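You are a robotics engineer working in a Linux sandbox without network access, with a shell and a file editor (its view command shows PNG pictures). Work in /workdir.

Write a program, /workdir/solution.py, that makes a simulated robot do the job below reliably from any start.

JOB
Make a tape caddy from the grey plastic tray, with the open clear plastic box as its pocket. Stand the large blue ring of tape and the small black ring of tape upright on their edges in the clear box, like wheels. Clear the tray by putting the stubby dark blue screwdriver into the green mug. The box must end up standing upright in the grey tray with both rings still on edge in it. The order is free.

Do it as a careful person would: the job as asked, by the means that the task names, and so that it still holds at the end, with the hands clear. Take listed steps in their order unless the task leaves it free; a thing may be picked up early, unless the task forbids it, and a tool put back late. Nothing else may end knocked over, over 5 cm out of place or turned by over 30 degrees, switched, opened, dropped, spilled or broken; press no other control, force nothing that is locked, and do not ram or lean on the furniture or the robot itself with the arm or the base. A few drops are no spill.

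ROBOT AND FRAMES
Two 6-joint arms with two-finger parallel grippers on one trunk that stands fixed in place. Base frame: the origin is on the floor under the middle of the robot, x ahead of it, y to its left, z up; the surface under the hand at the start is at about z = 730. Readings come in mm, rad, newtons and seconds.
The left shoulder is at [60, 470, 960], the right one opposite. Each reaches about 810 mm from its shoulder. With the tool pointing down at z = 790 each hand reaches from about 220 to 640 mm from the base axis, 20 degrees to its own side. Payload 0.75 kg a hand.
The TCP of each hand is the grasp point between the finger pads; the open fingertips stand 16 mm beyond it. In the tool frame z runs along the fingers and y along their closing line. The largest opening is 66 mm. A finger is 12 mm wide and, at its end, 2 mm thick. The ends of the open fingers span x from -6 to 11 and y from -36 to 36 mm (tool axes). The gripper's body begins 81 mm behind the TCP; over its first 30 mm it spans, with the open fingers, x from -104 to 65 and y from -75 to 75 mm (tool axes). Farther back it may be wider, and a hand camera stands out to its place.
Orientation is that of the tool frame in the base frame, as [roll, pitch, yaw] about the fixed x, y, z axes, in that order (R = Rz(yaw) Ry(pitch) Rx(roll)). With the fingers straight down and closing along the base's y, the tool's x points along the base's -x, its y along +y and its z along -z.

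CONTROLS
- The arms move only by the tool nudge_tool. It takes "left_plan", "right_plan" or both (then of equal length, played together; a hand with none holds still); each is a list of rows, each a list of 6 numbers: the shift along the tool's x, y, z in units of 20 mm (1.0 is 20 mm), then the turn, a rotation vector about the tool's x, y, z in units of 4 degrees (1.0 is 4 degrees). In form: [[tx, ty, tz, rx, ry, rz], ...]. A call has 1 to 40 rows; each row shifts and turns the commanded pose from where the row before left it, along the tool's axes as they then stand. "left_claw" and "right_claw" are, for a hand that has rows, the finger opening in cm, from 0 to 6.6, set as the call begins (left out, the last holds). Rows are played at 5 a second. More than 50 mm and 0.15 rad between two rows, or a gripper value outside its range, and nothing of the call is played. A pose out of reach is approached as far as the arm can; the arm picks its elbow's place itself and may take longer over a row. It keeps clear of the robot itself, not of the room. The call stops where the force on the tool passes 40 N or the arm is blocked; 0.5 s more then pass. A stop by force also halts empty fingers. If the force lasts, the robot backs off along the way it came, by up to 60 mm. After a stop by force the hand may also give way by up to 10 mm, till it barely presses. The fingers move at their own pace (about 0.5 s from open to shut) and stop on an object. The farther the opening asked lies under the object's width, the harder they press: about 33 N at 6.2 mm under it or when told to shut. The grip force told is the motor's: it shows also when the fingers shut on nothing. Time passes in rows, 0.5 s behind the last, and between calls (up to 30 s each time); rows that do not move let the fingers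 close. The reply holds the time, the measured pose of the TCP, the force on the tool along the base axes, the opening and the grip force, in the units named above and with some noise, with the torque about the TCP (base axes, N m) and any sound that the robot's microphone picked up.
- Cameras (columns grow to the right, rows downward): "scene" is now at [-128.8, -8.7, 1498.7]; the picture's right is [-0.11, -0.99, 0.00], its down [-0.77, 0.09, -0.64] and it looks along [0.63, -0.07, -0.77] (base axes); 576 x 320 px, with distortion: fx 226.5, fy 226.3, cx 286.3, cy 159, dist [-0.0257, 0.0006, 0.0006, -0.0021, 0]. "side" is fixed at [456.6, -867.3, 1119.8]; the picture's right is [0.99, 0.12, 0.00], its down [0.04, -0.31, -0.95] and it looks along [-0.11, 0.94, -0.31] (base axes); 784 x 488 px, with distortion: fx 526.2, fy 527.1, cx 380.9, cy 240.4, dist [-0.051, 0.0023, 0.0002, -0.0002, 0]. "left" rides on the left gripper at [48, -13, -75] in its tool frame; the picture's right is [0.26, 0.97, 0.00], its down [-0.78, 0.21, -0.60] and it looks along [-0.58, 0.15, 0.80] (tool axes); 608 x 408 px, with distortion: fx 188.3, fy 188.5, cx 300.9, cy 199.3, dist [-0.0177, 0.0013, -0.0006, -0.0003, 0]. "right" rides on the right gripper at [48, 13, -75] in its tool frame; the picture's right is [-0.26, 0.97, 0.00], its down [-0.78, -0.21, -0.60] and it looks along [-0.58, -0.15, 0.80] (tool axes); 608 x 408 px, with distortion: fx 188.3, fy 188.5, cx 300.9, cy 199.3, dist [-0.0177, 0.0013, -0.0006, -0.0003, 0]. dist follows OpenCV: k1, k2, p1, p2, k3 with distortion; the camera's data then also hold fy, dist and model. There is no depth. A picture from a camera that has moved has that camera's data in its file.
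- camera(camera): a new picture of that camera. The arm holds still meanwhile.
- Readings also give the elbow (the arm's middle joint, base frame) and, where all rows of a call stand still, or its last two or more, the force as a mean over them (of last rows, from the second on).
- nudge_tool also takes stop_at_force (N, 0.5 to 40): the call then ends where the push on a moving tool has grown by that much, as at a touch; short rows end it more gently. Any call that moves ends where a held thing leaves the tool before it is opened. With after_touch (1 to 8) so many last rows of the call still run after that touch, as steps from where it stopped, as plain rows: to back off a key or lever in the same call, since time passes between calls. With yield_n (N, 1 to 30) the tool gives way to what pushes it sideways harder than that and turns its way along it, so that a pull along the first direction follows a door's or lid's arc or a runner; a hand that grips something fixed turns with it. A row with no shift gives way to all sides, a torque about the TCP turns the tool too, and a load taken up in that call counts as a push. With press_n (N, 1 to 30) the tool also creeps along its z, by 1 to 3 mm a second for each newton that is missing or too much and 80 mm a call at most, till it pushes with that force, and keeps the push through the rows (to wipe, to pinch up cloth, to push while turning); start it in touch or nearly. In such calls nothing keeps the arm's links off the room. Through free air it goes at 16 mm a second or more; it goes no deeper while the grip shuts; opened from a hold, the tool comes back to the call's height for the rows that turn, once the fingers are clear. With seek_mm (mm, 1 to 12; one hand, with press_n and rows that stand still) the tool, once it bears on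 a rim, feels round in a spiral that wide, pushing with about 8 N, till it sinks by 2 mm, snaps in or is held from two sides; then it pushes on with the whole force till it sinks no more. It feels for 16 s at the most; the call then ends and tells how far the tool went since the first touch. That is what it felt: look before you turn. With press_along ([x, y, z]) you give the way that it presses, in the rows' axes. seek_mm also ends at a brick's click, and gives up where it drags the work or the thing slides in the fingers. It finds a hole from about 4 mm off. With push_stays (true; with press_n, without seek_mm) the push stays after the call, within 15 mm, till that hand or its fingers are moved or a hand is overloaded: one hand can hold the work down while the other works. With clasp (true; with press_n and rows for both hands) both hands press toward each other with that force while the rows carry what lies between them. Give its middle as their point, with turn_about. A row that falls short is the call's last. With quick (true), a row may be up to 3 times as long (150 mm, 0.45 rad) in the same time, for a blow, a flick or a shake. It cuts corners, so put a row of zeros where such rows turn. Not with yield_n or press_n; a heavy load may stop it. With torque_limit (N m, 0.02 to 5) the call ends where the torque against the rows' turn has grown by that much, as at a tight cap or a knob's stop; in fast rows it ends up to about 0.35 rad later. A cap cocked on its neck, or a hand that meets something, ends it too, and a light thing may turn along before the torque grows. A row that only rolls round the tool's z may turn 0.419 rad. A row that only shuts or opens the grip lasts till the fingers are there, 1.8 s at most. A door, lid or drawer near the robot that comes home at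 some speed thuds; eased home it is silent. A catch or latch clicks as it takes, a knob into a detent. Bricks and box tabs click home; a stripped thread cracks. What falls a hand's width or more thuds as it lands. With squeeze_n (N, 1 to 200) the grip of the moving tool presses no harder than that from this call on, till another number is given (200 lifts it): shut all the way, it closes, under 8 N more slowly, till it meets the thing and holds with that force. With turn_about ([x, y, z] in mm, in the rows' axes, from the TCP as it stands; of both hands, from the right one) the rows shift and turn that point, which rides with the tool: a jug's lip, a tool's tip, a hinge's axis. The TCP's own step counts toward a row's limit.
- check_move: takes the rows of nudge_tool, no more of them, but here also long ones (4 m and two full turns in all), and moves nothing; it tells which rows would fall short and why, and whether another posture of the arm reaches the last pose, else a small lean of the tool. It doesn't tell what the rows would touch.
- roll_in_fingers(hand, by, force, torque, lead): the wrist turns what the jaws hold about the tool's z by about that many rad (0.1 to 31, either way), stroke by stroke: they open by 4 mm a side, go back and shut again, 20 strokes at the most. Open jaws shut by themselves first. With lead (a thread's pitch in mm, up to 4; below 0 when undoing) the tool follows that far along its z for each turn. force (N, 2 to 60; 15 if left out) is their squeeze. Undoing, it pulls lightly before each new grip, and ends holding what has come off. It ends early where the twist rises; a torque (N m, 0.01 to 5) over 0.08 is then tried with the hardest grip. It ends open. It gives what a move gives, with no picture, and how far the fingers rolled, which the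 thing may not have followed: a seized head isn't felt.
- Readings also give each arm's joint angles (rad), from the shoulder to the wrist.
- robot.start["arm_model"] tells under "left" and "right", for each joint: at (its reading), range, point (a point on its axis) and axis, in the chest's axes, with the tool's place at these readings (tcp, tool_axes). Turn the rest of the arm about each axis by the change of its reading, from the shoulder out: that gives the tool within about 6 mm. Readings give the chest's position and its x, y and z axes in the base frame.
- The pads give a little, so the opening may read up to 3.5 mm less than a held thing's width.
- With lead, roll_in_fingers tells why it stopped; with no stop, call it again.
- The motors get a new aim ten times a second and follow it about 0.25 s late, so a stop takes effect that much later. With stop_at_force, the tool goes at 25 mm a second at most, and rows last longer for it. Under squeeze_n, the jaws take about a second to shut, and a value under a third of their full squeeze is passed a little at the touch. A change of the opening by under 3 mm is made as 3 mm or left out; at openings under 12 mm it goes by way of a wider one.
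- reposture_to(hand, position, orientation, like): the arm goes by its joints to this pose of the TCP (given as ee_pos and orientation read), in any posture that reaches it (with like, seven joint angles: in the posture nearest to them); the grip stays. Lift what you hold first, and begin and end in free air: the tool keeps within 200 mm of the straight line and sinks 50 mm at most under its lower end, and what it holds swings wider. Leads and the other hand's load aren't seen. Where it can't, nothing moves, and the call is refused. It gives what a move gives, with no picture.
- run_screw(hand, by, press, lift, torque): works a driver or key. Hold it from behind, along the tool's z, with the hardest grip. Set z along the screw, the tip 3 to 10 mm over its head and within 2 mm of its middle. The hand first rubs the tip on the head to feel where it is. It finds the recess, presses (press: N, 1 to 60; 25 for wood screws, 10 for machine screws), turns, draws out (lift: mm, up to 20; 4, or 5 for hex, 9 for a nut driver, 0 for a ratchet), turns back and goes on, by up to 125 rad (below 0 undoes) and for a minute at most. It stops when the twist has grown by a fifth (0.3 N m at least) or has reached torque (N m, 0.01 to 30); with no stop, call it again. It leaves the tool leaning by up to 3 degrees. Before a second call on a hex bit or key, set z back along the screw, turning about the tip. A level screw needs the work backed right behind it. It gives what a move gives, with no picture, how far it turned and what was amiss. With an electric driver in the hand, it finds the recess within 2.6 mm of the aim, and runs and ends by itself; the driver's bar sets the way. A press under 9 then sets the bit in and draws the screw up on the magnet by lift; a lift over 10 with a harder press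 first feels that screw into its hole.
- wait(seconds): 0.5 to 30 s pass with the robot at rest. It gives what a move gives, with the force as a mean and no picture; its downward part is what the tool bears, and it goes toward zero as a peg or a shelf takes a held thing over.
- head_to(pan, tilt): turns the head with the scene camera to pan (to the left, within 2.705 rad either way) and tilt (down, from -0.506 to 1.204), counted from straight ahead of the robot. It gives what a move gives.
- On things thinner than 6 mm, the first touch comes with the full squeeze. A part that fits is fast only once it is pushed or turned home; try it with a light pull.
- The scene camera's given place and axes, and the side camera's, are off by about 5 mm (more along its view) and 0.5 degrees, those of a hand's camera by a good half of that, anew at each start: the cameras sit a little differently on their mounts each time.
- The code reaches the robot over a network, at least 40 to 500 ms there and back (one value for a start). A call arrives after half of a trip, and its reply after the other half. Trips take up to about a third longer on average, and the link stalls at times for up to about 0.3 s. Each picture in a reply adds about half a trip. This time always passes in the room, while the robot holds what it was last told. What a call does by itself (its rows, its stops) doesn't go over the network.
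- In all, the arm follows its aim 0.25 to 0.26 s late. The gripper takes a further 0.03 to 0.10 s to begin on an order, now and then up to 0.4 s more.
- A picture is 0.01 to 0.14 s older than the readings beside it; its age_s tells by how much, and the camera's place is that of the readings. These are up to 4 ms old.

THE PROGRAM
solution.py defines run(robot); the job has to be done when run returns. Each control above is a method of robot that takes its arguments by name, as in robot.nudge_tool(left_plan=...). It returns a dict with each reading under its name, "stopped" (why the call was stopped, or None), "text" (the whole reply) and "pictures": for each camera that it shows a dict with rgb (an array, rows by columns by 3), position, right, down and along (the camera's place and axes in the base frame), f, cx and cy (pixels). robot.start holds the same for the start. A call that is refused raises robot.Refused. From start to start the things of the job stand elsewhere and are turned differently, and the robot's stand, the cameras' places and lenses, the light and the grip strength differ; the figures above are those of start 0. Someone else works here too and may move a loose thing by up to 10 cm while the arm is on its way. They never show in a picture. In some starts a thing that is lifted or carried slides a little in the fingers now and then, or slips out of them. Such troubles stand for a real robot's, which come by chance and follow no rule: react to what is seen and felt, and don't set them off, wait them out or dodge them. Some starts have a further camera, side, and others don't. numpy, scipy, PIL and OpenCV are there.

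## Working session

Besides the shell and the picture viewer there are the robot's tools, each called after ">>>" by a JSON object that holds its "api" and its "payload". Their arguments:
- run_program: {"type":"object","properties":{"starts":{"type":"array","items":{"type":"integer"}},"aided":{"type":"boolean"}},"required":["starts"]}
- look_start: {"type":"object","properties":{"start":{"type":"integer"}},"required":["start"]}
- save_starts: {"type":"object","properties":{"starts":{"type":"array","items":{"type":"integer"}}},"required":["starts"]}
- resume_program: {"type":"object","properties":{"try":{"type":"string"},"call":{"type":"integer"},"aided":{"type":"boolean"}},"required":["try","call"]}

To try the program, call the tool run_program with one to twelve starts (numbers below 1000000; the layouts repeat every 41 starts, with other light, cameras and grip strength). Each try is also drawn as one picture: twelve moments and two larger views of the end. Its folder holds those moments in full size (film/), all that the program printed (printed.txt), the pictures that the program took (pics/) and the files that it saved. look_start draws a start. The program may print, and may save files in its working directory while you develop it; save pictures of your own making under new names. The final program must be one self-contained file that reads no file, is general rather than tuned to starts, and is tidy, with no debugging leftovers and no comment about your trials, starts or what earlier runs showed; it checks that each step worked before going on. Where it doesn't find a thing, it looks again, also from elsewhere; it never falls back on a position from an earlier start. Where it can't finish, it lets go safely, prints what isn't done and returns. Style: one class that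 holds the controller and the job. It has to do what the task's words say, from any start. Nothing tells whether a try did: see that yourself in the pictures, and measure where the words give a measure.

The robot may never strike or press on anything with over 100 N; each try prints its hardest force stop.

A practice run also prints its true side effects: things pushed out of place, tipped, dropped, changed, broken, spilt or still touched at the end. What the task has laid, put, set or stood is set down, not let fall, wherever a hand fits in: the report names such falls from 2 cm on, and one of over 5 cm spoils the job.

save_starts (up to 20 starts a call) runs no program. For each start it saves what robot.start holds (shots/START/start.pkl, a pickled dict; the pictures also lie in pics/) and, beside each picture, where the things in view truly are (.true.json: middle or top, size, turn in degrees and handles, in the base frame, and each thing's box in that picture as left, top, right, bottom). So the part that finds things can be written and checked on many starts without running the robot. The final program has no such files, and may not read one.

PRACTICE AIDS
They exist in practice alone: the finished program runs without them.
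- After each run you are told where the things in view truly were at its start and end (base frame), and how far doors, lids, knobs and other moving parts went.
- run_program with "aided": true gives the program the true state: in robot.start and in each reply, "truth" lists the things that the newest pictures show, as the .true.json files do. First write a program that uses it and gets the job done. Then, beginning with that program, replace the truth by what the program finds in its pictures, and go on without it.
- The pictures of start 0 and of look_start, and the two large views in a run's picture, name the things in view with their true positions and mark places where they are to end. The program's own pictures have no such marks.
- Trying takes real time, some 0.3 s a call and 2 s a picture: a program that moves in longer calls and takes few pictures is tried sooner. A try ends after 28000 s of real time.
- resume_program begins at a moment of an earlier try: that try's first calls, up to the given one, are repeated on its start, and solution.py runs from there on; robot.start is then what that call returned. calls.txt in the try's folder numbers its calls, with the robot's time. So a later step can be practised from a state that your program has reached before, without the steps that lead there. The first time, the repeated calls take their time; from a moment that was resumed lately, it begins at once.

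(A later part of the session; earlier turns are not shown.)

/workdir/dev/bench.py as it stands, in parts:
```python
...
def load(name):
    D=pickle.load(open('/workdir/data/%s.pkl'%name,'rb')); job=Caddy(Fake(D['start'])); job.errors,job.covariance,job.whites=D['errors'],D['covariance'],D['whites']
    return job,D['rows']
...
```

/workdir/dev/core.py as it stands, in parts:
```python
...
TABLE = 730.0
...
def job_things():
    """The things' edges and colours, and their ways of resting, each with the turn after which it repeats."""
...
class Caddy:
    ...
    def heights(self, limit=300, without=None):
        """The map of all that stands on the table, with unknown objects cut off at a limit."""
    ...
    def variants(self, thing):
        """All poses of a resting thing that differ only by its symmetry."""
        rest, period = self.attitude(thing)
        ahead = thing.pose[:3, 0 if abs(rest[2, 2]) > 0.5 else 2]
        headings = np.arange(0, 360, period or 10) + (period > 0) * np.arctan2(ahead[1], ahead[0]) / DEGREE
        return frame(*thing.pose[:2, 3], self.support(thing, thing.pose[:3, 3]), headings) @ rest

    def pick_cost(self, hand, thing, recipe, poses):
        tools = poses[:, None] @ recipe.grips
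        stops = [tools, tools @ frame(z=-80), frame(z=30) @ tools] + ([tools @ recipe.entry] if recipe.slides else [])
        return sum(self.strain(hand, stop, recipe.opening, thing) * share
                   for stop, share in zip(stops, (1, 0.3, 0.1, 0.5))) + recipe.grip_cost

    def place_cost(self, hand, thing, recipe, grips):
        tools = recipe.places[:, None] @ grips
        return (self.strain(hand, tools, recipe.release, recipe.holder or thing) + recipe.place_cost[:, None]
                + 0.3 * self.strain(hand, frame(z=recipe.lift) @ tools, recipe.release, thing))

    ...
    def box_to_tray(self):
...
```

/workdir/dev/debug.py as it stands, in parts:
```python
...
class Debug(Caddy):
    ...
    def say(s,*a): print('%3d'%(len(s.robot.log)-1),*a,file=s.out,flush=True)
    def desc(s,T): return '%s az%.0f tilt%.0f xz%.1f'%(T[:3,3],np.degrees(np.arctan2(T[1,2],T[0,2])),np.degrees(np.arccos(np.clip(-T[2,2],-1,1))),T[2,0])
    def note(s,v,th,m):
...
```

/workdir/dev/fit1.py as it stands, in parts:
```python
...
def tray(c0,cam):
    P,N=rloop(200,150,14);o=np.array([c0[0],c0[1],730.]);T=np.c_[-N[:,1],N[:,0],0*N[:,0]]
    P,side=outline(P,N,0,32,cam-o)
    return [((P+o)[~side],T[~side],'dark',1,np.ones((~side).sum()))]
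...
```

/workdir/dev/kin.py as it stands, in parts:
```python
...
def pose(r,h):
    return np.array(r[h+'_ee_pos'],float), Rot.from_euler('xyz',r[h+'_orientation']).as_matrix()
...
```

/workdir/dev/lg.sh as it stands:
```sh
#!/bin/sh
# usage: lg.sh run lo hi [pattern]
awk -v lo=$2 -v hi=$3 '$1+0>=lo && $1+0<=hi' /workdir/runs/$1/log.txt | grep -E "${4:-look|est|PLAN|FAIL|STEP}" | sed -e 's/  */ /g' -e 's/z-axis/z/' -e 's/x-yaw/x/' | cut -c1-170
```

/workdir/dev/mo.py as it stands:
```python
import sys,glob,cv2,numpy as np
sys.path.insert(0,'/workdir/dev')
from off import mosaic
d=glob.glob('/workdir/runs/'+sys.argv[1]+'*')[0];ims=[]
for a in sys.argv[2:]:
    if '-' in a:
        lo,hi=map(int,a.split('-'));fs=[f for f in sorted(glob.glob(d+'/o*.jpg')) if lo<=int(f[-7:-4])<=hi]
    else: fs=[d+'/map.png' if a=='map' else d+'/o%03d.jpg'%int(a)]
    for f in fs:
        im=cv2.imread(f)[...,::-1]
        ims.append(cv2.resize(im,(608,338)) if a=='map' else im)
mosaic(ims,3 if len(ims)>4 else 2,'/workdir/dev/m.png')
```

View /workdir/dev/m.png

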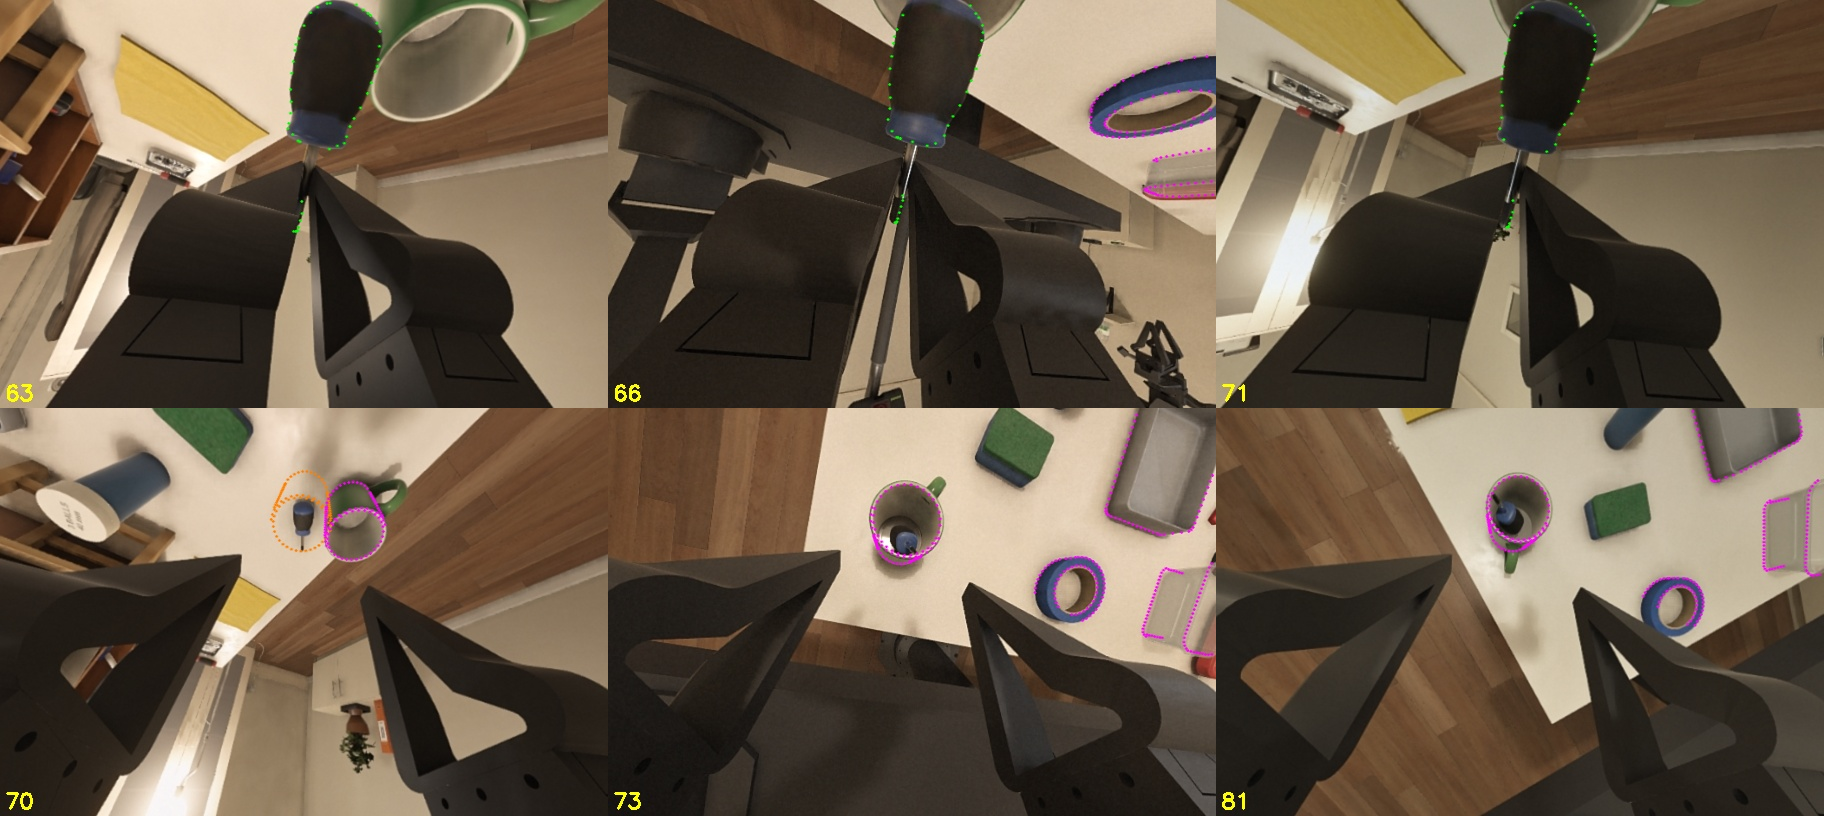

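```bash
cd /workdir; dev/lg.sh 011_start3 160 168 '.' ; python3 - <<'EOF'
import pickle,numpy as np
L=pickle.load(open('runs/011_start3/log.pkl','rb'))
for i in range(164,170):
    r=L[i][2]; t=[t for t in r.get('truth') or [] if t['name']=='masking tape']
    print(i,L[i][0],len(L[i][1].get('right_plan',[])),r.get('clock'),r.get('right_ee_pos'),r.get('right_width'),(r['stopped'] or '')[:60],t and (t[0]['centre'],t[0]['yaw'],t[0]['tilt']))
EOF
echo; dev/lg.sh 011_start4 112 117 | head -6; echo; dev/lg.sh 011_start2 186 196 '.' | cut -c1-150
```

```text
160 look r ['blu'] blu* 0.98/1.0 mug 0.90/1.0
160 est [361.3 -38.9 785.7] z -75.6 90.0 x -155.7 | true [360.0, -42.0, 784.0] 14.0 90 [705.0, 863.0]
161 glide r [334.2 -45.8 872.7] az14 tilt32 xz0.5 err [-1.8 -1. -1.1] [-0.6 -0.1 0. ] n1 F [ -7.5 -14.6 2.6] w 65.5
162 look r ['blu'] blu* 1.00/1.0 mug 0.78/0.5
162 est [361.1 -38.6 785.6] z -75.5 90.0 x -165.6 | true [360.0, -42.0, 784.0] 14.0 90 [705.0, 863.0]
163 glide r [343.2 -43.2 857.5] az14 tilt32 xz0.5 err [ 0.4 -0. -0.1] [-0.1 0.2 -0.2] n1 F [ -7.6 -14.9 3.2] w 65.5
164 glide r [354.5 -40.3 838.8] az14 tilt32 xz0.5 err [ 1. -0.6 0. ] [-0.1 -0.3 0.1] n1 F [ -7.3 -13.5 3.8] w 65.5
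165 fingers 0 24.1 [356. -40.6 838.6]
166 FAILED the blue ring slipped out of the fingers
166 STEP
166 PLAN blue ring right cost 0.36 [354.4 -42.9 839.7] az14 tilt24 xz0.4 cpu 38
167 travel r [316.9 -52.3 926.5] az14 tilt24 xz0.4 err [-0.3 0.1 4.1] q [ 66 31 80 -25 56 -115] rows 6 w 66.1
168 look r ['blu'] (blu 0.00/1.0) [blu?45 0.00/0.0] [blu?130 0.00/0.0] [blu?300 0.00/0.0] mug 0.91/1.0
168 est [360.2 -41.4 785.8] z -76.0 90.0 x -166.0 | true [579.0, 5.0, 786.0] 13.0 90 [726.0, 846.0]
164 nudge_tool 6 381.2 [357.2, -40.5, 838.6] 65.5  ([360.0, -42.0, 784.0], 14.0, 90)
165 nudge_tool 4 382.9 [357.7, -40.1, 838.4] 24.1  ([360.0, -42.0, 784.0], 14.0, 90)
166 nudge_tool 5 385.1 [357.2, -42.3, 868.4] 0.0 stopped in row 5 (right hand): the held thing left the tool; ([454.0, -24.0, 786.0], -167.0, 90)
167 nudge_tool 6 387.0 [319.0, -53.5, 930.0] 66.1  ([576.0, 4.0, 786.0], 13.0, 90)
168 camera 0 None None None  ([579.0, 5.0, 786.0], 13.0, 90)
169 nudge_tool 6 389.2 [362.9, -46.1, 975.9] 66.1  ([616.0, 14.0, 786.0], 13.0, 90)

117 look l [] mug 0.74/1.0 (box 0.44/0.5)
117 STEP
117 FAILED there is no way to move the box
117 STEP
117 FAILED there is no way to move the box
117 STEP

186 glide r [ 382.4 -117.4 868.9] az31 tilt24 xz0.4 err [-2.4 -3.1 -2.9] [-0.4 -0.5 -0.1] n1 F [ -0.2 -0.3 -10.8] w 24.4
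187 look r [] HELD 0.89/0.7 n1 rot[ 0.3 -0. 0.1] sh[-1.3 0.2 0.3] w24.4
187 est [ 384.1 -117.1 812.2] z 120.1 89.8 x -171.7 | true [378.0, -124.0, 813.0] -152.0 90 [748.0, 878.0]
188 travel r [ 604.7 -214.9 927.7] az-10 tilt24 xz0.4 err [-1.3 0.3 -5.4] q [ 29 53 45 -17 69 -132] rows 22 w 24.4
189 look r [] HELD 1.00/0.6 n1 rot[-0.4 1.2 -0.6] sh[ 0.6 0.5 -1.1] w24.4 tra 0.88/0.4
189 est [ 609.6 -215.4 869. ] z 81.3 90.3 x -27.2 | true [600.0, -224.0, 866.0] 167.0 90 [801.0, 931.0]
191 glide r [ 604.6 -214.3 914.6] az-9 tilt23 xz0.4 err [ 0.7 0.1 -1.4] [ 0.1 -0.2 0. ] n2 F [21. 11. -2.5] w 24.4
195 glide r [ 604.6 -214.3 881.6] az-9 tilt23 xz0.4 err [ 4. 3.7 23.2] [1.5 2.1 0.3] n4 F [15.5 12.3 31.3] w 24.4
196 glide r [ 604.6 -214.3 926.6] az-9 tilt23 xz0.4 err [-0. -5.6 -2.6] [-0.3 -1.1 0.2] n1 F [-25.1 -12.6 -4.8] w 24.4
196 FAILED something is in the way of the blue ring
196 right [ 0.6 -0.3 -0.4 1. -3.7 -3.9] [-4.7 -1.6 -2.3] [-0. -1. 9.8] bias [[-0.53, 1.2, 1.2, 0.2, -0.1, -0.17], [-0.3, -0.55, 0.56, 0.13, 0.16, -0.3
196 left [ 0.5 -0.1 0.1 1.3 2. -2.1] [4.4 0.6 0.1] [0.4 1.4 0.7] bias [[-0.45, 0.36, -0.28, 1.04, 0.39, -0.79], [-0.01, 0.45, -0.52, 0.94, 0.24, 0.14]
196 cpu 39 clock 431.4
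```

```bash
cd /workdir/dev; cat > ck.py <<'EOF'
import sys,pickle,zlib
sys.path.insert(0,'/workdir/dev')
from core import *
np.set_printoptions(linewidth=200,suppress=True,precision=1)
def load(path):
    n,state=pickle.loads(zlib.decompress(open('/workdir/runs/'+path,'rb').read())); job=Caddy.__new__(Caddy); job.__dict__.update(state)
    for old,new in zip(job.things,job_things()): old.__dict__.update(vars(new))
    return job
def desc(T): return '%s az%.0f tilt%.0f xz%.1f'%(T[:3,3],np.degrees(np.arctan2(T[1,2],T[0,2])),np.degrees(np.arccos(np.clip(-T[2,2],-1,1))),T[2,0])
def mapimg(job,path='m.png'): cv2.imwrite(path,cv2.applyColorMap(np.clip((job.heights()-TABLE)*2,0,255).astype(np.uint8)[::-1,::-1].repeat(3,0).repeat(3,1),cv2.COLORMAP_TURBO))
EOF
python3 - <<'EOF'
from ck import *
job=load('011_start4/ck117.pkl'); print(job.box.pose[:3,3],job.tray.pose[:3,3])
r=job.box_to_tray(); P=job.variants(job.box)
print(job.pick_cost(job.right,job.box,r,P).min(0)); print(job.place_cost(job.right,job.box,r,r.grips).min(0))
EOF
./lg.sh 011_start4 0 117 'box' | grep -E 'box\*|box 0' | cut -c1-150 | head
```

```text
[348.  413.5 730. ] [ 665.9 -201.5  729.4]
[inf inf inf inf inf inf inf inf inf inf inf inf inf inf inf inf inf inf inf inf inf inf inf inf inf inf inf inf inf inf inf inf inf inf inf inf inf inf inf inf inf inf inf inf inf inf inf inf]
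[2.  inf inf inf inf 0.2 0.  0.  0.1 0.  0.1 inf inf inf inf inf 0.5 1.8 inf inf inf 1.7 0.2 0.1 0.  0.1 1.1 inf inf inf inf 0.6 0.1 0.4 2.  inf inf inf 1.5 0.3 0.2 1.  inf inf inf inf 0.5 0.2]
 6 look l ['mug'] mug 0.95/0.9 box 0.53/0.4
 8 look l ['blu'] blu 1.00/1.0 mug 0.86/0.5 (box 0.41/1.0)
 10 look l ['mug'] mug 0.89/1.0 (box 0.48/0.5)
 66 look s ['scr'] tra 1.00/1.0 blu 0.99/1.0 bla 0.81/1.0 mug 0.75/1.0 [scr?300 0.85/1.0] scr* 0.85/1.0 (box 0.48/1.0)
117 look l [] mug 0.74/1.0 (box 0.44/0.5)
```

```bash
cd /workdir/dev; python3 - <<'EOF'
import pickle,numpy as np,glob
for run in ['010_start0','010_start1','011_start7','011_start5','011_start3']:
    L=pickle.load(open(f'../runs/{run}/log.pkl','rb')); last=None; print(run)
    for i,(name,k,r) in enumerate(L):
        t=[t for t in r.get('truth') or [] if t['name']=='mug']; d=[t for t in r.get('truth') or [] if 'screwd' in t['name']]
        if t:
            c=(t[0]['centre'][:2],t[0]['yaw'])
            if last and c!=last: print('  ',i,last,'->',c,r.get('left_ee_pos'),r.get('left_width'),k.get('left_claw'),d and (d[0]['centre'],d[0]['tilt']))
            last=c
EOF
python3 mo.py 010_start0 65 75 >/dev/null; ls ../runs/010_start0/film
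```

```text
010_start0
   69 ([494.0, 270.0], -113.0) -> ([494.0, 272.0], -113.0) [499.6, 305.6, 819.8] 4.9 None ([501.0, 300.0, 796.0], 65)
   70 ([494.0, 272.0], -113.0) -> ([488.0, 275.0], -123.0) [501.5, 305.5, 819.2] 4.9 None ([502.0, 300.0, 795.0], 66)
   71 ([488.0, 275.0], -123.0) -> ([488.0, 276.0], -123.0) [501.1, 302.8, 811.0] 5.2 None ([503.0, 298.0, 787.0], 66)
   72 ([488.0, 276.0], -123.0) -> ([489.0, 274.0], -123.0) [501.7, 302.5, 812.6] 18.9 2.0 ([502.0, 296.0, 785.0], 68)
   73 ([489.0, 274.0], -123.0) -> ([488.0, 275.0], -123.0) [503.1, 304.2, 885.0] 19.9 None ([501.0, 297.0, 783.0], 67)
010_start1
   62 ([493.0, 242.0], -153.0) -> ([494.0, 243.0], -153.0) [512.9, 263.3, 808.0] 5.1 None ([517.0, 257.0, 788.0], 66)
   63 ([494.0, 243.0], -153.0) -> ([495.0, 241.0], -152.0) [515.3, 262.5, 809.5] 18.7 2.0 ([517.0, 255.0, 785.0], 69)
   64 ([495.0, 241.0], -152.0) -> ([494.0, 242.0], -152.0) [517.6, 262.2, 880.2] 20.3 None ([516.0, 257.0, 784.0], 68)
011_start7
   9 ([499.0, 303.0], 158.0) -> ([584.0, 312.0], 146.0) [423.5, 253.4, 892.6] 65.9 6.6 ([610.0, -150.0, 750.0], 0)
   77 ([584.0, 312.0], 146.0) -> ([584.0, 311.0], 147.0) [609.6, 302.2, 815.1] 5.0 None ([612.0, 307.0, 791.0], 73)
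   78 ([584.0, 311.0], 147.0) -> ([586.0, 311.0], 145.0) [612.2, 303.2, 817.1] 18.2 2.0 ([612.0, 306.0, 785.0], 75)
   79 ([586.0, 311.0], 145.0) -> ([586.0, 312.0], 145.0) [613.5, 302.5, 888.3] 20.0 None ([612.0, 308.0, 784.0], 74)
011_start5
   72 ([574.0, 236.0], -94.0) -> ([574.0, 237.0], -94.0) [583.0, 274.5, 815.9] 5.1 None ([580.0, 262.0, 789.0], 67)
   73 ([574.0, 237.0], -94.0) -> ([573.0, 237.0], -96.0) [582.9, 273.8, 815.7] 20.0 2.0 ([580.0, 261.0, 784.0], 68)
011_start3
   5 ([468.0, 299.0], -22.0) -> ([450.0, 290.0], -23.0) [438.8, 217.5, 898.1] 66.1 6.6 ([610.0, -150.0, 750.0], 0)
   6 ([450.0, 290.0], -23.0) -> ([430.0, 279.0], -24.0) None None None ([610.0, -150.0, 750.0], 0)
   7 ([430.0, 279.0], -24.0) -> ([393.0, 258.0], -26.0) [364.4, 28.2, 872.4] 66.1 6.6 ([610.0, -150.0, 750.0], 0)
   70 ([393.0, 258.0], -26.0) -> ([394.0, 258.0], -26.0) [361.0, 260.3, 814.0] 18.0 2.0 ([368.0, 260.0, 785.0], 74)
   71 ([394.0, 258.0], -26.0) -> ([393.0, 258.0], -26.0) [358.7, 260.4, 883.6] 20.0 None ([367.0, 260.0, 784.0], 73)
00_0s.png
01_36s.png
02_55s.png
03_81s.png
04_109s.png
05_132s.png
06_171s.png
07_206s.png
08_259s.png
09_324s.png
10_390s.png
11_473s.png
```

```bash
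cd /workdir/dev; ls; wc -l core.py; sed -n 1,420p core.py
```

```text
b1.py
bak
bench.py
build.py
cal0.pkl
cal1.pkl
cal3.pkl
cal8.pkl
ck.py
common.py
core.py
debug.py
ed.py
exp2.py
exp3.py
fit1.py
kin.py
lg.sh
list.py
list2.py
m.png
m2.png
mo.py
off.py
p1.py
prof.npy
t1.py
t10.py
t11.py
t12.py
t2.py
t3.py
t4.py
t5.py
t6.py
t7.py
t8.py
t9.py
u1.py
u2.py
u3.py
u4.py
u5.py
v1.py
v2.py
v3.py
v4.py
1086 core.py
"""Make a tape caddy: screwdriver into the mug, box into the tray, both rings on edge in the box.

Lengths are in mm. Poses are 4 x 4 matrices, small motions are six numbers (turn in rad, shift).
"""
from types import SimpleNamespace as Record

import cv2
import numpy as np
from numpy.linalg import inv, norm
from scipy.spatial.transform import Rotation

TABLE = 730.0
DEGREE = np.pi / 180
UPPER_ARM, FOREARM, HAND = 305.9, 300.0, 199.8
JOINT_LOW = np.array([-2.9, -1.0, 0.42, -2.9, 0.3, -2.95])
JOINT_HIGH = np.array([2.9, 1.36, 2.7, 2.9, 2.1, 2.95])
BLUE, DARK, GREEN, FAINT, HAZE = range(5)
PAD = np.array([3.0, 0, 8])
CELL, MAP_CORNER, MAP_SHAPE = 5, np.array([0, -900]), (200, 360)
MARGINS = (0, 5, 10, 15, 20, 30)
WORKSPACE = (500, -100), (300, 520)
import os; MIX=float(os.environ.get('MIX',1)); SCALE=float(os.environ.get('SCALE',.8))
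NO_MATCH = Record(quality=0, seen=0, score=0)
STRONGEST = np.array([np.inf, np.inf, np.inf, 10, 14])
ALWAYS, NEVER = np.array([0, 0, 0, 1.0]), np.array([0, 0, 0, -1.0])


def rigid(rotation, position):
    pose = np.zeros(np.shape(position)[:-1] + (4, 4))
    pose[..., :3, :3], pose[..., :3, 3], pose[..., 3, 3] = rotation, position, 1
    return pose


def frame(x=0, y=0, z=0, yaw=0, pitch=0, roll=0):
    """The pose with this place and these angles (degrees); arrays give an array of poses."""
    values = np.stack(np.broadcast_arrays(x, y, z, yaw, pitch, roll), -1).astype(float)
    turn = Rotation.from_euler("ZYX", values[..., 3:].reshape(-1, 3), degrees=True)
    return rigid(turn.as_matrix().reshape(values.shape[:-1] + (3, 3)), values[..., :3])


def frames(**choices):
    """The poses for all combinations of the given choices."""
    grids = np.meshgrid(*choices.values(), indexing="ij")
    return frame(**{name: grid.ravel() for name, grid in zip(choices, grids)})


def twist(motion):
    return rigid(Rotation.from_rotvec(motion[..., :3]).as_matrix(), motion[..., 3:])


def untwist(pose):
    return np.concatenate([Rotation.from_matrix(pose[..., :3, :3]).as_rotvec(), pose[..., :3, 3]], -1)


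def adjoint(pose):
    """Carries a small motion from the pose's own axes into its parent's."""
    turn = pose[:3, :3]
    return np.block([[turn, 0 * turn], [np.cross(pose[:3, 3], turn.T).T, turn]])


def apply(pose, points):
    return points @ np.swapaxes(pose[..., :3, :3], -1, -2) + pose[..., None, :3, 3]


def variances(turn, shift):
    return np.diag(np.r_[np.ones(3) * turn * DEGREE, np.ones(3) * shift] ** 2)


def outline(half, radius, step=7.0):
    """Centres of curvature and headings of the normals around a rounded rectangle."""
    corners = np.array(half) * [[1, 1], [-1, 1], [-1, -1], [1, -1], [1, 1]]
    count = max(4, round(radius * np.pi / 2 / step))
    rows = []
    for k in range(4):
        rows += [(*corners[k], (k + (i + 0.5) / count) * np.pi / 2, np.pi / 4 / count) for i in range(count)]
        run = corners[k + 1] - corners[k]
        pieces = int(norm(run) / step)
        rows += [(*(corners[k] + run * (i + 0.5) / pieces), (k + 1) * np.pi / 2, 0) for i in range(pieces)]
    rows = np.array(rows)
    return rows[:, :2], rows[:, 2], rows[:, 3]


def around(heading, radial, axial):
    return np.c_[radial * np.cos(heading), radial * np.sin(heading), axial + 0 * heading]


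def edge_rows(points, tangents, left, right, channel, sign):
    """Edge samples. One is seen where just one of the faces beside it looks at the camera."""
    planes = [np.tile(face, (len(points), 1)) if np.ndim(face) == 1
              else np.c_[face, -np.sum(face * points, 1)] for face in (left, right)]
    return np.c_[points, tangents, planes[0], planes[1], np.tile([channel, sign, np.inf], (len(points), 1))]


def nearby(rows):
    """Marks edge samples as fine detail that shows only from close by."""
    return np.c_[rows[:, :-1], np.full(len(rows), 330)]


def loop(radius, height, channel, sign, half=(0, 0), angles=(None, 90), step=7.0):
    """A closed line with a contrast across it, seen from between two angles off the shape's axis."""
    centres, heading, _ = outline(half, radius, step)
    points = np.c_[centres, 0 * heading] + around(heading, radius, height)
    right, left = (NEVER if angle is None else around(heading, -np.cos(angle * DEGREE), np.sin(angle * DEGREE))
                   for angle in angles)
    return edge_rows(points, around(heading + np.pi / 2, 1, 0), left, right, channel, sign)


def shell(profile, channel, half=(0, 0), step=7.0):
    """The possible silhouette of a body whose profile (radius, height) is swept round an outline."""
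    profile = np.array(profile, float)
    centres, heading, facet = outline(half, profile[:, 0].max(), step)
    base = np.c_[centres, 0 * heading]
    runs = np.diff(profile, axis=0)
    normals = np.r_[[[0, -1]], runs[:, ::-1] * [1, -1], [[0, 1]]]
    rows = [edge_rows(base + around(heading, *corner), around(heading + np.pi / 2, 1, 0),
                      around(heading, *normals[i + 1]), around(heading, *normals[i]), channel, 1)
            for i, corner in enumerate(profile)]
    for corner, run, normal in zip(profile, runs, normals[1:]):
        pieces = max(1, round(norm(run) / step))
        for i in range(pieces):
            points = base + around(heading, *(corner + run * (i + 0.5) / pieces))
            rows.append(edge_rows(points, around(heading, *run), around(heading - facet, *normal),
                                  around(heading + facet, *normal), channel, 1)[facet > 0])
    return np.vstack(rows)


def ring(name, radius, core, width, channel, tint):
    centres, heading, _ = outline((0, 0), core, radius / 7)
    holes = [edge_rows(around(heading, core, side * width / 2), around(heading + np.pi / 2, 1, 0),
                       np.array([0, 0, side, -width / 2 - 70]), NEVER, channel, -side) for side in (1, -1)]
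    edges = np.vstack([shell([(radius, -width / 2), (radius, width / 2)], channel, step=radius / 7),
                       np.vstack(holes) if core > 30 else nearby(np.vstack(holes))])
    return Record(name=name, edges=edges, radius=radius, width=width, tint=(channel, tint), sure=0.6, rough=0.5,
                  rests=[(frame(z=width / 2), 0), (frame(z=radius, pitch=90), 180)])


def job_things():
    """The things' edges and colours, and their ways of resting, each with the turn after which it repeats."""
    handle = [(8, -5), (13.5, -1), (14, 8), (17, 18), (18, 31), (16, 41), (9, 47)]
    mug = shell([(36.5, 2), (40, 92)], DARK)
    return [
        Record(name="tray", rests=[(frame(), 180)], tint=(DARK, -0.6), sure=0.6, rough=1.0,
               edges=shell([(11, 0), (14, 32)], DARK, (86, 61), 10)),
        ring("blue ring", 55.8, 41.6, 25, BLUE, 2.5),
        ring("black ring", 31, 20.7, 19, DARK, 4),
        Record(name="mug", rests=[(frame(), 0)], tint=(GREEN, 3), sure=0.5, rough=1.0,
               edges=np.vstack([mug[mug[:, 2] < 90], loop(38.9, 94, DARK, -1, angles=(-10, 89)),
                                loop(36.2, 93.6, DARK, 1, angles=(-60, 60))])),
        Record(name="screwdriver", rests=[(frame(z=16.5, pitch=90), 360)], tint=(DARK, 4.5), sure=0.55, rough=1.5,
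               edges=np.vstack([shell(handle, DARK, step=5), shell([(2.8, -47.5), (2.8, -33)], DARK, step=4)])),
        Record(name="box", rests=[(frame(), 180)], tint=(FAINT, -99), sure=0.4, rough=1.0,
               edges=np.vstack([loop(24.6, 59, HAZE, 1, (57, 21), (-89, 15)),
                                nearby(loop(22.3, 59, FAINT, -1, (57, 21), (-89, 22))),
                                loop(22.8, 60, FAINT, -1, (57, 21), (22, 89)),
                                nearby(loop(19.2, 56.5, FAINT, 1, (57, 21), (-75, 8))),
                                loop(14, 9, FAINT, -1, (54, 18), (-45, 18)),
                                loop(17.5, 3, HAZE, 1, (54, 18), (8, 89))])),
    ]


def finger_lines(width):
    """Per finger, the ends of its tip edge, inner edge and outer edge as the hand camera sees them."""
    ends = np.array([[15.22, 0.27, 18.06], [5.77, -0.14, 14.86], [4.12, -1.48, 28.93],
                     [-26.14, 6.61, -56.56], [19.58, 22.93, -35.64], [4.91, -4.19, 32.92]])
    return [((ends + [0, width / 2, 0]) * [1, side, 1]).reshape(3, 2, 3) for side in (-1, 1)]


def finger_edges(width):
    rows = []
    for side, lines in zip((-1, 1), finger_lines(width)):
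        for (a, b), span in zip(lines, ((0.3, 0.7, 3), (0.08, 0.8, 10), (0.25, 0.93, 10))):
            points = a + np.linspace(*span)[:, None] * (b - a)
            rows.append(edge_rows(points, np.tile((b - a) * side, (len(points), 1)), ALWAYS, NEVER, DARK, 1))
    return np.vstack(rows)


def finger_points(width):
    sections = np.array([[-80, -26, 24, 7, 30], [-57, -26, 24, 6.6, 30], [-35, -19, 20, 4.5, 23], [16, -4, 10, 0, 2.5]])
    rows = [[np.interp(z, sections[:, 0], column) for column in sections.T] for z in range(-80, 17, 12)]
    return np.array([[x, side * (width / 2 + y), z] for z, *spans in rows
                     for x in spans[:2] for y in spans[2:] for side in (-1, 1)])


def hand_points(side):
    """Points on the gripper's body: rail, camera, camera bracket and wrist."""
    blocks = [frames(x=[-28, 4, 36], y=np.linspace(-75, 75, 9), z=[-81, -111]),
              frames(x=[36, 50, 64], y=side * 13 + np.array([-14, 0, 14]), z=[-64, -90]),
              frames(x=[-106, -86, -66], y=[-24, 0, 24], z=[-95, -130]),
              frames(yaw=np.arange(0, 360, 45), z=np.arange(-240, -120, 28)) @ frame(x=36)]
    return np.vstack([block[:, :3, 3] for block in blocks])


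class Failed(Exception):
    """A step did not work out; the job goes on from what is seen next."""


class Caddy:
    def __init__(self, robot):
        self.robot = robot
        self.reading = robot.start
        self.things = job_things()
        self.tray, self.blue, self.black, self.mug, self.driver, self.box = self.things
        for thing in self.things:
            thing.pose, thing.mark, thing.carried = None, None, False
            thing.body = np.unique(thing.edges[:, :3].round(), axis=0)
        self.mug.body = np.vstack([self.mug.body, loop(68, 75, DARK, 1)[:, :3]])
        self.clutter, self.stowed = np.zeros(MAP_SHAPE, np.float32), False
        self.errors, self.prior, self.covariance = np.zeros(0), np.zeros((0, 0)), np.zeros((0, 0))
        self.sightings, self.views, self.whites = [], [], {}
        self.scene_slots = self.add_unknowns(variances(0.5, 5))
        self.right, self.left = self.hands = [self.make_hand(name) for name in ("right", "left")]

    # ---------------------------------------------------------------- arms

    def make_hand(self, name):
        start = self.robot.start
        hand = Record(name=name, held=None, grip=None, bias=np.zeros((2, 6)), aligned=False,
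                      body=hand_points(1 if name == "right" else -1),
                      shoulder=np.array(start["arm_model"][name]["point"][1]) + start["chest position"])
        spread = np.r_[np.array([0.8, 0.6, 0.6, 2.5, 1.8, 2.8]) * DEGREE, 4, 4, 4, [0.2 * DEGREE] * 3, 3, 2.5, 3.5]
        hand.slots = self.add_unknowns(np.diag(spread ** 2))
        hand.command = self.read_pose(hand)
        hand.mount = inv(hand.command) @ self.told_pose(start["pictures"][name])
        return hand

    def read_pose(self, hand):
        turn = Rotation.from_euler("xyz", self.reading[hand.name + "_orientation"])
        return rigid(turn.as_matrix(), np.array(self.reading[hand.name + "_ee_pos"]))

    def width(self, hand):
        return self.reading[hand.name + "_width"]

    @staticmethod
    def forward(hand, joints):
        """The tool pose that the robot reads at these joint angles."""
        q = np.moveaxis(joints, -1, 0) / DEGREE
        return (frame(*hand.shoulder, yaw=q[0], pitch=q[1]) @ frame(z=UPPER_ARM, pitch=q[2])
                @ frame(z=FOREARM, yaw=q[3], pitch=q[4]) @ frame(z=HAND, yaw=q[5]))

    @staticmethod
    def inverse(hand, pose):
        """Joint angles for tool poses as read, with the elbow up; out of reach the arm is straight."""
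        wrist = pose[..., :3, 3] - HAND * pose[..., :3, 2] - hand.shoulder
        heading = np.arctan2(wrist[..., 1], wrist[..., 0])
        bend = np.arccos(np.clip((np.sum(wrist ** 2, -1) - UPPER_ARM ** 2 - FOREARM ** 2)
                                 / (2 * UPPER_ARM * FOREARM), -1, 1))
        lean = (np.arctan2(norm(wrist[..., :2], axis=-1), wrist[..., 2])
                - np.arctan2(FOREARM * np.sin(bend), UPPER_ARM + FOREARM * np.cos(bend)))
        rest = np.swapaxes(frame(yaw=heading / DEGREE, pitch=(lean + bend) / DEGREE), -1, -2) @ pose
        return np.stack([heading, lean, bend, np.arctan2(rest[..., 1, 2], rest[..., 0, 2]),
                         np.arccos(np.clip(rest[..., 2, 2], -1, 1)),
                         np.arctan2(rest[..., 2, 1], -rest[..., 2, 0])], -1)

    def true_pose(self, hand, joints, errors=None):
        errors = self.errors[hand.slots] if errors is None else errors
        return rigid(np.eye(3), errors[..., 6:9]) @ self.forward(hand, joints + errors[..., :6])

    def joints_for(self, hand, pose):
        errors = self.errors[hand.slots]
        return self.inverse(hand, frame(*-errors[6:9]) @ pose) - errors[:6]

    def joints(self, hand):
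        return self.inverse(hand, self.read_pose(hand))

    def tool(self, hand):
        return self.true_pose(hand, self.joints(hand))

    # ---------------------------------------------------------------- calibration

    def add_unknowns(self, covariance):
        """Makes room for more errors to be estimated, and returns their places."""
        old, new = len(self.errors), len(covariance)
        self.errors = np.r_[self.errors, np.zeros(new)]
        self.prior, self.covariance = np.pad(self.prior, (0, new)), np.pad(self.covariance, (0, new))
        self.prior[old:, old:], self.covariance[old:, old:] = inv(covariance), covariance
        return np.arange(old, old + new)

    def locate(self, view):
        """Sets the view's camera pose, how it changes with each error, and how uncertain it is."""
        view.slots = view.hand.slots if view.hand else self.scene_slots
        trials = self.errors[view.slots] + 1e-5 * np.eye(len(view.slots) + 1, len(view.slots), -1)
        base = self.true_pose(view.hand, view.joints, trials) @ view.hand.mount if view.hand else view.told
        poses = base @ twist(trials[:, -6:])
        view.pose, view.slopes = poses[0], untwist(inv(poses[0]) @ poses[1:]).T / 1e-5
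        view.doubt = view.slopes @ self.covariance[np.ix_(view.slots, view.slots)] @ view.slopes.T

    def note(self, view, thing, match):
        """Keeps a sighting of a resting thing; one that has moved becomes a new landmark."""
        lever = adjoint(inv(match.pose) @ view.pose)
        wobble = lever @ variances(0.15, 0.8) @ lever.T + variances(0.3, 0.4)
        information = match.information * 0.3 * match.quality ** 4
        weight = np.linalg.solve(np.eye(6) + information @ wobble, information)
        for fresh in (thing.mark is None, True):
            if fresh:
                thing.mark = Record(pose=match.rest, slots=self.add_unknowns(self.freedom(match.rest, 100, 60)))
            slots = np.r_[view.slots, thing.mark.slots]
            slopes = np.c_[-lever @ view.slopes, np.eye(6)]
            miss = match.pull - untwist(inv(match.pose) @ thing.mark.pose @ twist(self.errors[thing.mark.slots]))
            doubt = slopes @ self.covariance[np.ix_(slots, slots)] @ slopes.T
            if fresh or miss @ np.linalg.solve(np.eye(6) + weight @ doubt, weight @ miss) < 40:
                break
        self.sightings.append((slots, slopes, miss + slopes @ self.errors[slots], weight))

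    def calibrate(self):
        """Fits the arms' and cameras' errors and the things' places to all sightings so far."""
        for turn in range(4):
            normal, pull = self.prior.copy(), np.zeros(len(self.errors))
            for slots, slopes, goal, weight in self.sightings:
                miss = goal - slopes @ self.errors[slots]
                weighted = slopes.T @ weight / (1 + (turn > 0) * miss @ weight @ miss / 20)
                normal[np.ix_(slots, slots)] += weighted @ slopes
                pull[slots] += weighted @ goal
            self.covariance = inv(normal)
            self.errors = self.covariance @ pull
        for thing in self.things:
            if thing.mark:
                thing.pose = thing.mark.pose @ twist(self.errors[thing.mark.slots])

    def calibrate_fingers(self, view):
        """Ties a hand's camera to its fingers, as they show against the table."""
        self.locate(view)
        tool = self.true_pose(view.hand, view.joints)
        match = self.fit(Record(**{**vars(view), "hidden": view.hidden * 0}), finger_edges(view.width), 0, tool,
                         variances(0.3, 4), (14, 10, 6, 3, 3, 2))
        if match.quality > 0.5:
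            slots, slopes = view.slots[-6:], -adjoint(inv(match.pose) @ view.pose)
            goal = match.pull - untwist(inv(match.pose) @ tool) + slopes @ self.errors[slots]
            weight = np.linalg.solve(np.eye(6) + match.information @ variances(0.1, 0.4), match.information)
            self.sightings.append((slots, slopes, goal, weight))
        return match.quality > 0.5

    # ---------------------------------------------------------------- pictures

    @staticmethod
    def told_pose(picture):
        axes = Rotation.from_matrix(np.array([picture["right"], picture["down"], picture["along"]]).T)
        return rigid(axes.as_matrix(), np.array(picture["position"]))

    def take(self, hand=None):
        name = hand.name if hand else "scene"
        return self.make_view(self.robot.camera(camera=name)["pictures"][name], hand)

    def make_view(self, picture, hand):
        """A picture without distortion, as contrast channels, with the fingers marked as hiding."""
        lens = np.array([[picture["f"], 0, picture["cx"]], [0, picture.get("fy", picture["f"]), picture["cy"]],
                         [0, 0, 1]])
        rgb = cv2.undistort(picture["rgb"].astype(np.float32), lens, np.array(picture.get("dist", [0.0] * 5)))
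        view = Record(hand=hand, lens=lens, told=self.told_pose(picture), hidden=np.ones(rgb.shape[:2], np.uint8))
        view.hidden[3:-3, 3:-3] = 0
        if hand:
            view.joints, view.width = self.inverse(hand, view.told @ inv(hand.mount)), self.width(hand)
        self.locate(view)
        if hand:
            self.hide_fingers(view)
        view.covered = view.hidden
        rgb = cv2.GaussianBlur(rgb, (0, 0), 0.7)
        colour = rgb / self.table_white(view, rgb)
        red, green, blue = np.moveaxis(colour, -1, 0)
        light = colour.mean(2)
        view.channels = np.dstack([(blue - red) / (light + 0.35) / 0.075, -np.log(red + 0.25) / 0.08,
                                   (green - (red + blue) / 2) / (light + 0.15) / 0.05, -np.log(light + 0.05) / 0.008,
                                   -np.log(np.abs(light - 0.8) + 0.2) / 0.024])
        view.bare = (light > 0.68) & (np.ptp(colour, axis=2) < 0.16)
        return view

    def hide_fingers(self, view):
        mask = np.zeros_like(view.hidden)
        for tip, inner, outer in finger_lines(view.width):
            ends = np.array([outer[0], outer[0] + 0.8 * (outer[1] - outer[0]), tip[0], tip[1],
                             inner[0] + 0.2 * (inner[1] - inner[0]), inner[1]])
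            corners = self.pixels(view, apply(self.true_pose(view.hand, view.joints), ends))[0]
            corners[[0, -1]] += 20 * (corners[[0, -1]] - corners[[1, -2]])
            cv2.fillConvexPoly(mask, cv2.convexHull(corners.round().astype(np.int32)), 1)
        view.hidden |= cv2.dilate(mask, np.ones((11, 11), np.uint8))

    def table_white(self, view, rgb):
        """The table's colour in this camera, from its first picture."""
        name = view.hand.name if view.hand else "scene"
        if name not in self.whites:
            spots = frames(x=np.arange(300, 650, 10), y=np.arange(-450, 300, 10), z=TABLE)[:, :3, 3]
            place, shown = self.pixels(view, spots)
            colours = rgb[place[shown, 1].astype(int), place[shown, 0].astype(int)]
            self.whites[name] = np.median(colours[colours.sum(1) >= np.median(colours.sum(1))], 0)
        return self.whites[name]

    @staticmethod
    def pixels(view, points):
        """Where points lie in a picture, and whether they are in its open part."""
        local = (points - view.pose[:3, 3]) @ (view.pose[:3, :3] @ view.lens.T)
        place = local[..., :2] / np.maximum(local[..., 2:], 1)
        cell = np.clip(place + 0.5, 0, np.array(view.hidden.shape[::-1]) - 1).astype(int)
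        return place, (local[..., 2] > 20) & (view.hidden[cell[..., 1], cell[..., 0]] == 0)

    def trace(self, view, edges, poses):
        """The edge samples that show at each of these poses, with their outward normals in the picture."""
        eyes = inv(poses) @ view.pose[:, 3]
        sides = (eyes @ edges[:, 6:10].T > 0).astype(np.int8) - (eyes @ edges[:, 10:14].T > 0)
        which, sample = np.nonzero(sides * (norm(eyes, axis=1, keepdims=True) < edges[:, 16]))
        points = apply(poses, edges[:, :3])[which, sample]
        tangents = (edges[:, 3:6] @ np.swapaxes(poses[:, :3, :3], 1, 2))[which, sample]
        planes = np.cross(points - view.pose[:3, 3], tangents) * sides[which, sample, None]
        normals = planes @ view.pose[:3, :2]
        size = norm(normals, axis=1, keepdims=True) + 1e-9
        place, shown = self.pixels(view, points)
        return Record(which=which, points=points, place=place, shown=shown, normals=normals / size,
                      planes=planes / size, channel=edges[sample, 14].astype(int), sign=edges[sample, 15])

    @staticmethod
    def slopes_across(view, line, reach):
        """The contrast across each edge sample, in half-pixel steps along its normal."""
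        steps = np.arange(-reach - 1.5, reach + 1.51, 0.5)
        spots = (line.place[:, None] + steps[:, None] * line.normals[:, None]).astype(np.float32)
        along = np.float32(line.normals[:, None, ::-1] * [1, -1] * (2 if view.hand else 0.7))
        values = sum(cv2.remap(view.channels, spots + side * along, None, cv2.INTER_LINEAR) for side in (-1, 0, 1))
        values = values[np.arange(len(spots)), :, line.channel] / 3
        hidden = cv2.remap(view.hidden, spots, None, cv2.INTER_NEAREST, borderValue=1)[:, 2:-2]
        return (values[:, :-4] - values[:, 4:]) / 2 * line.sign[:, None] * (hidden == 0)

    def find_edges(self, view, line, reach):
        """How far along each normal the likeliest edge lies, and how strong it is."""
```

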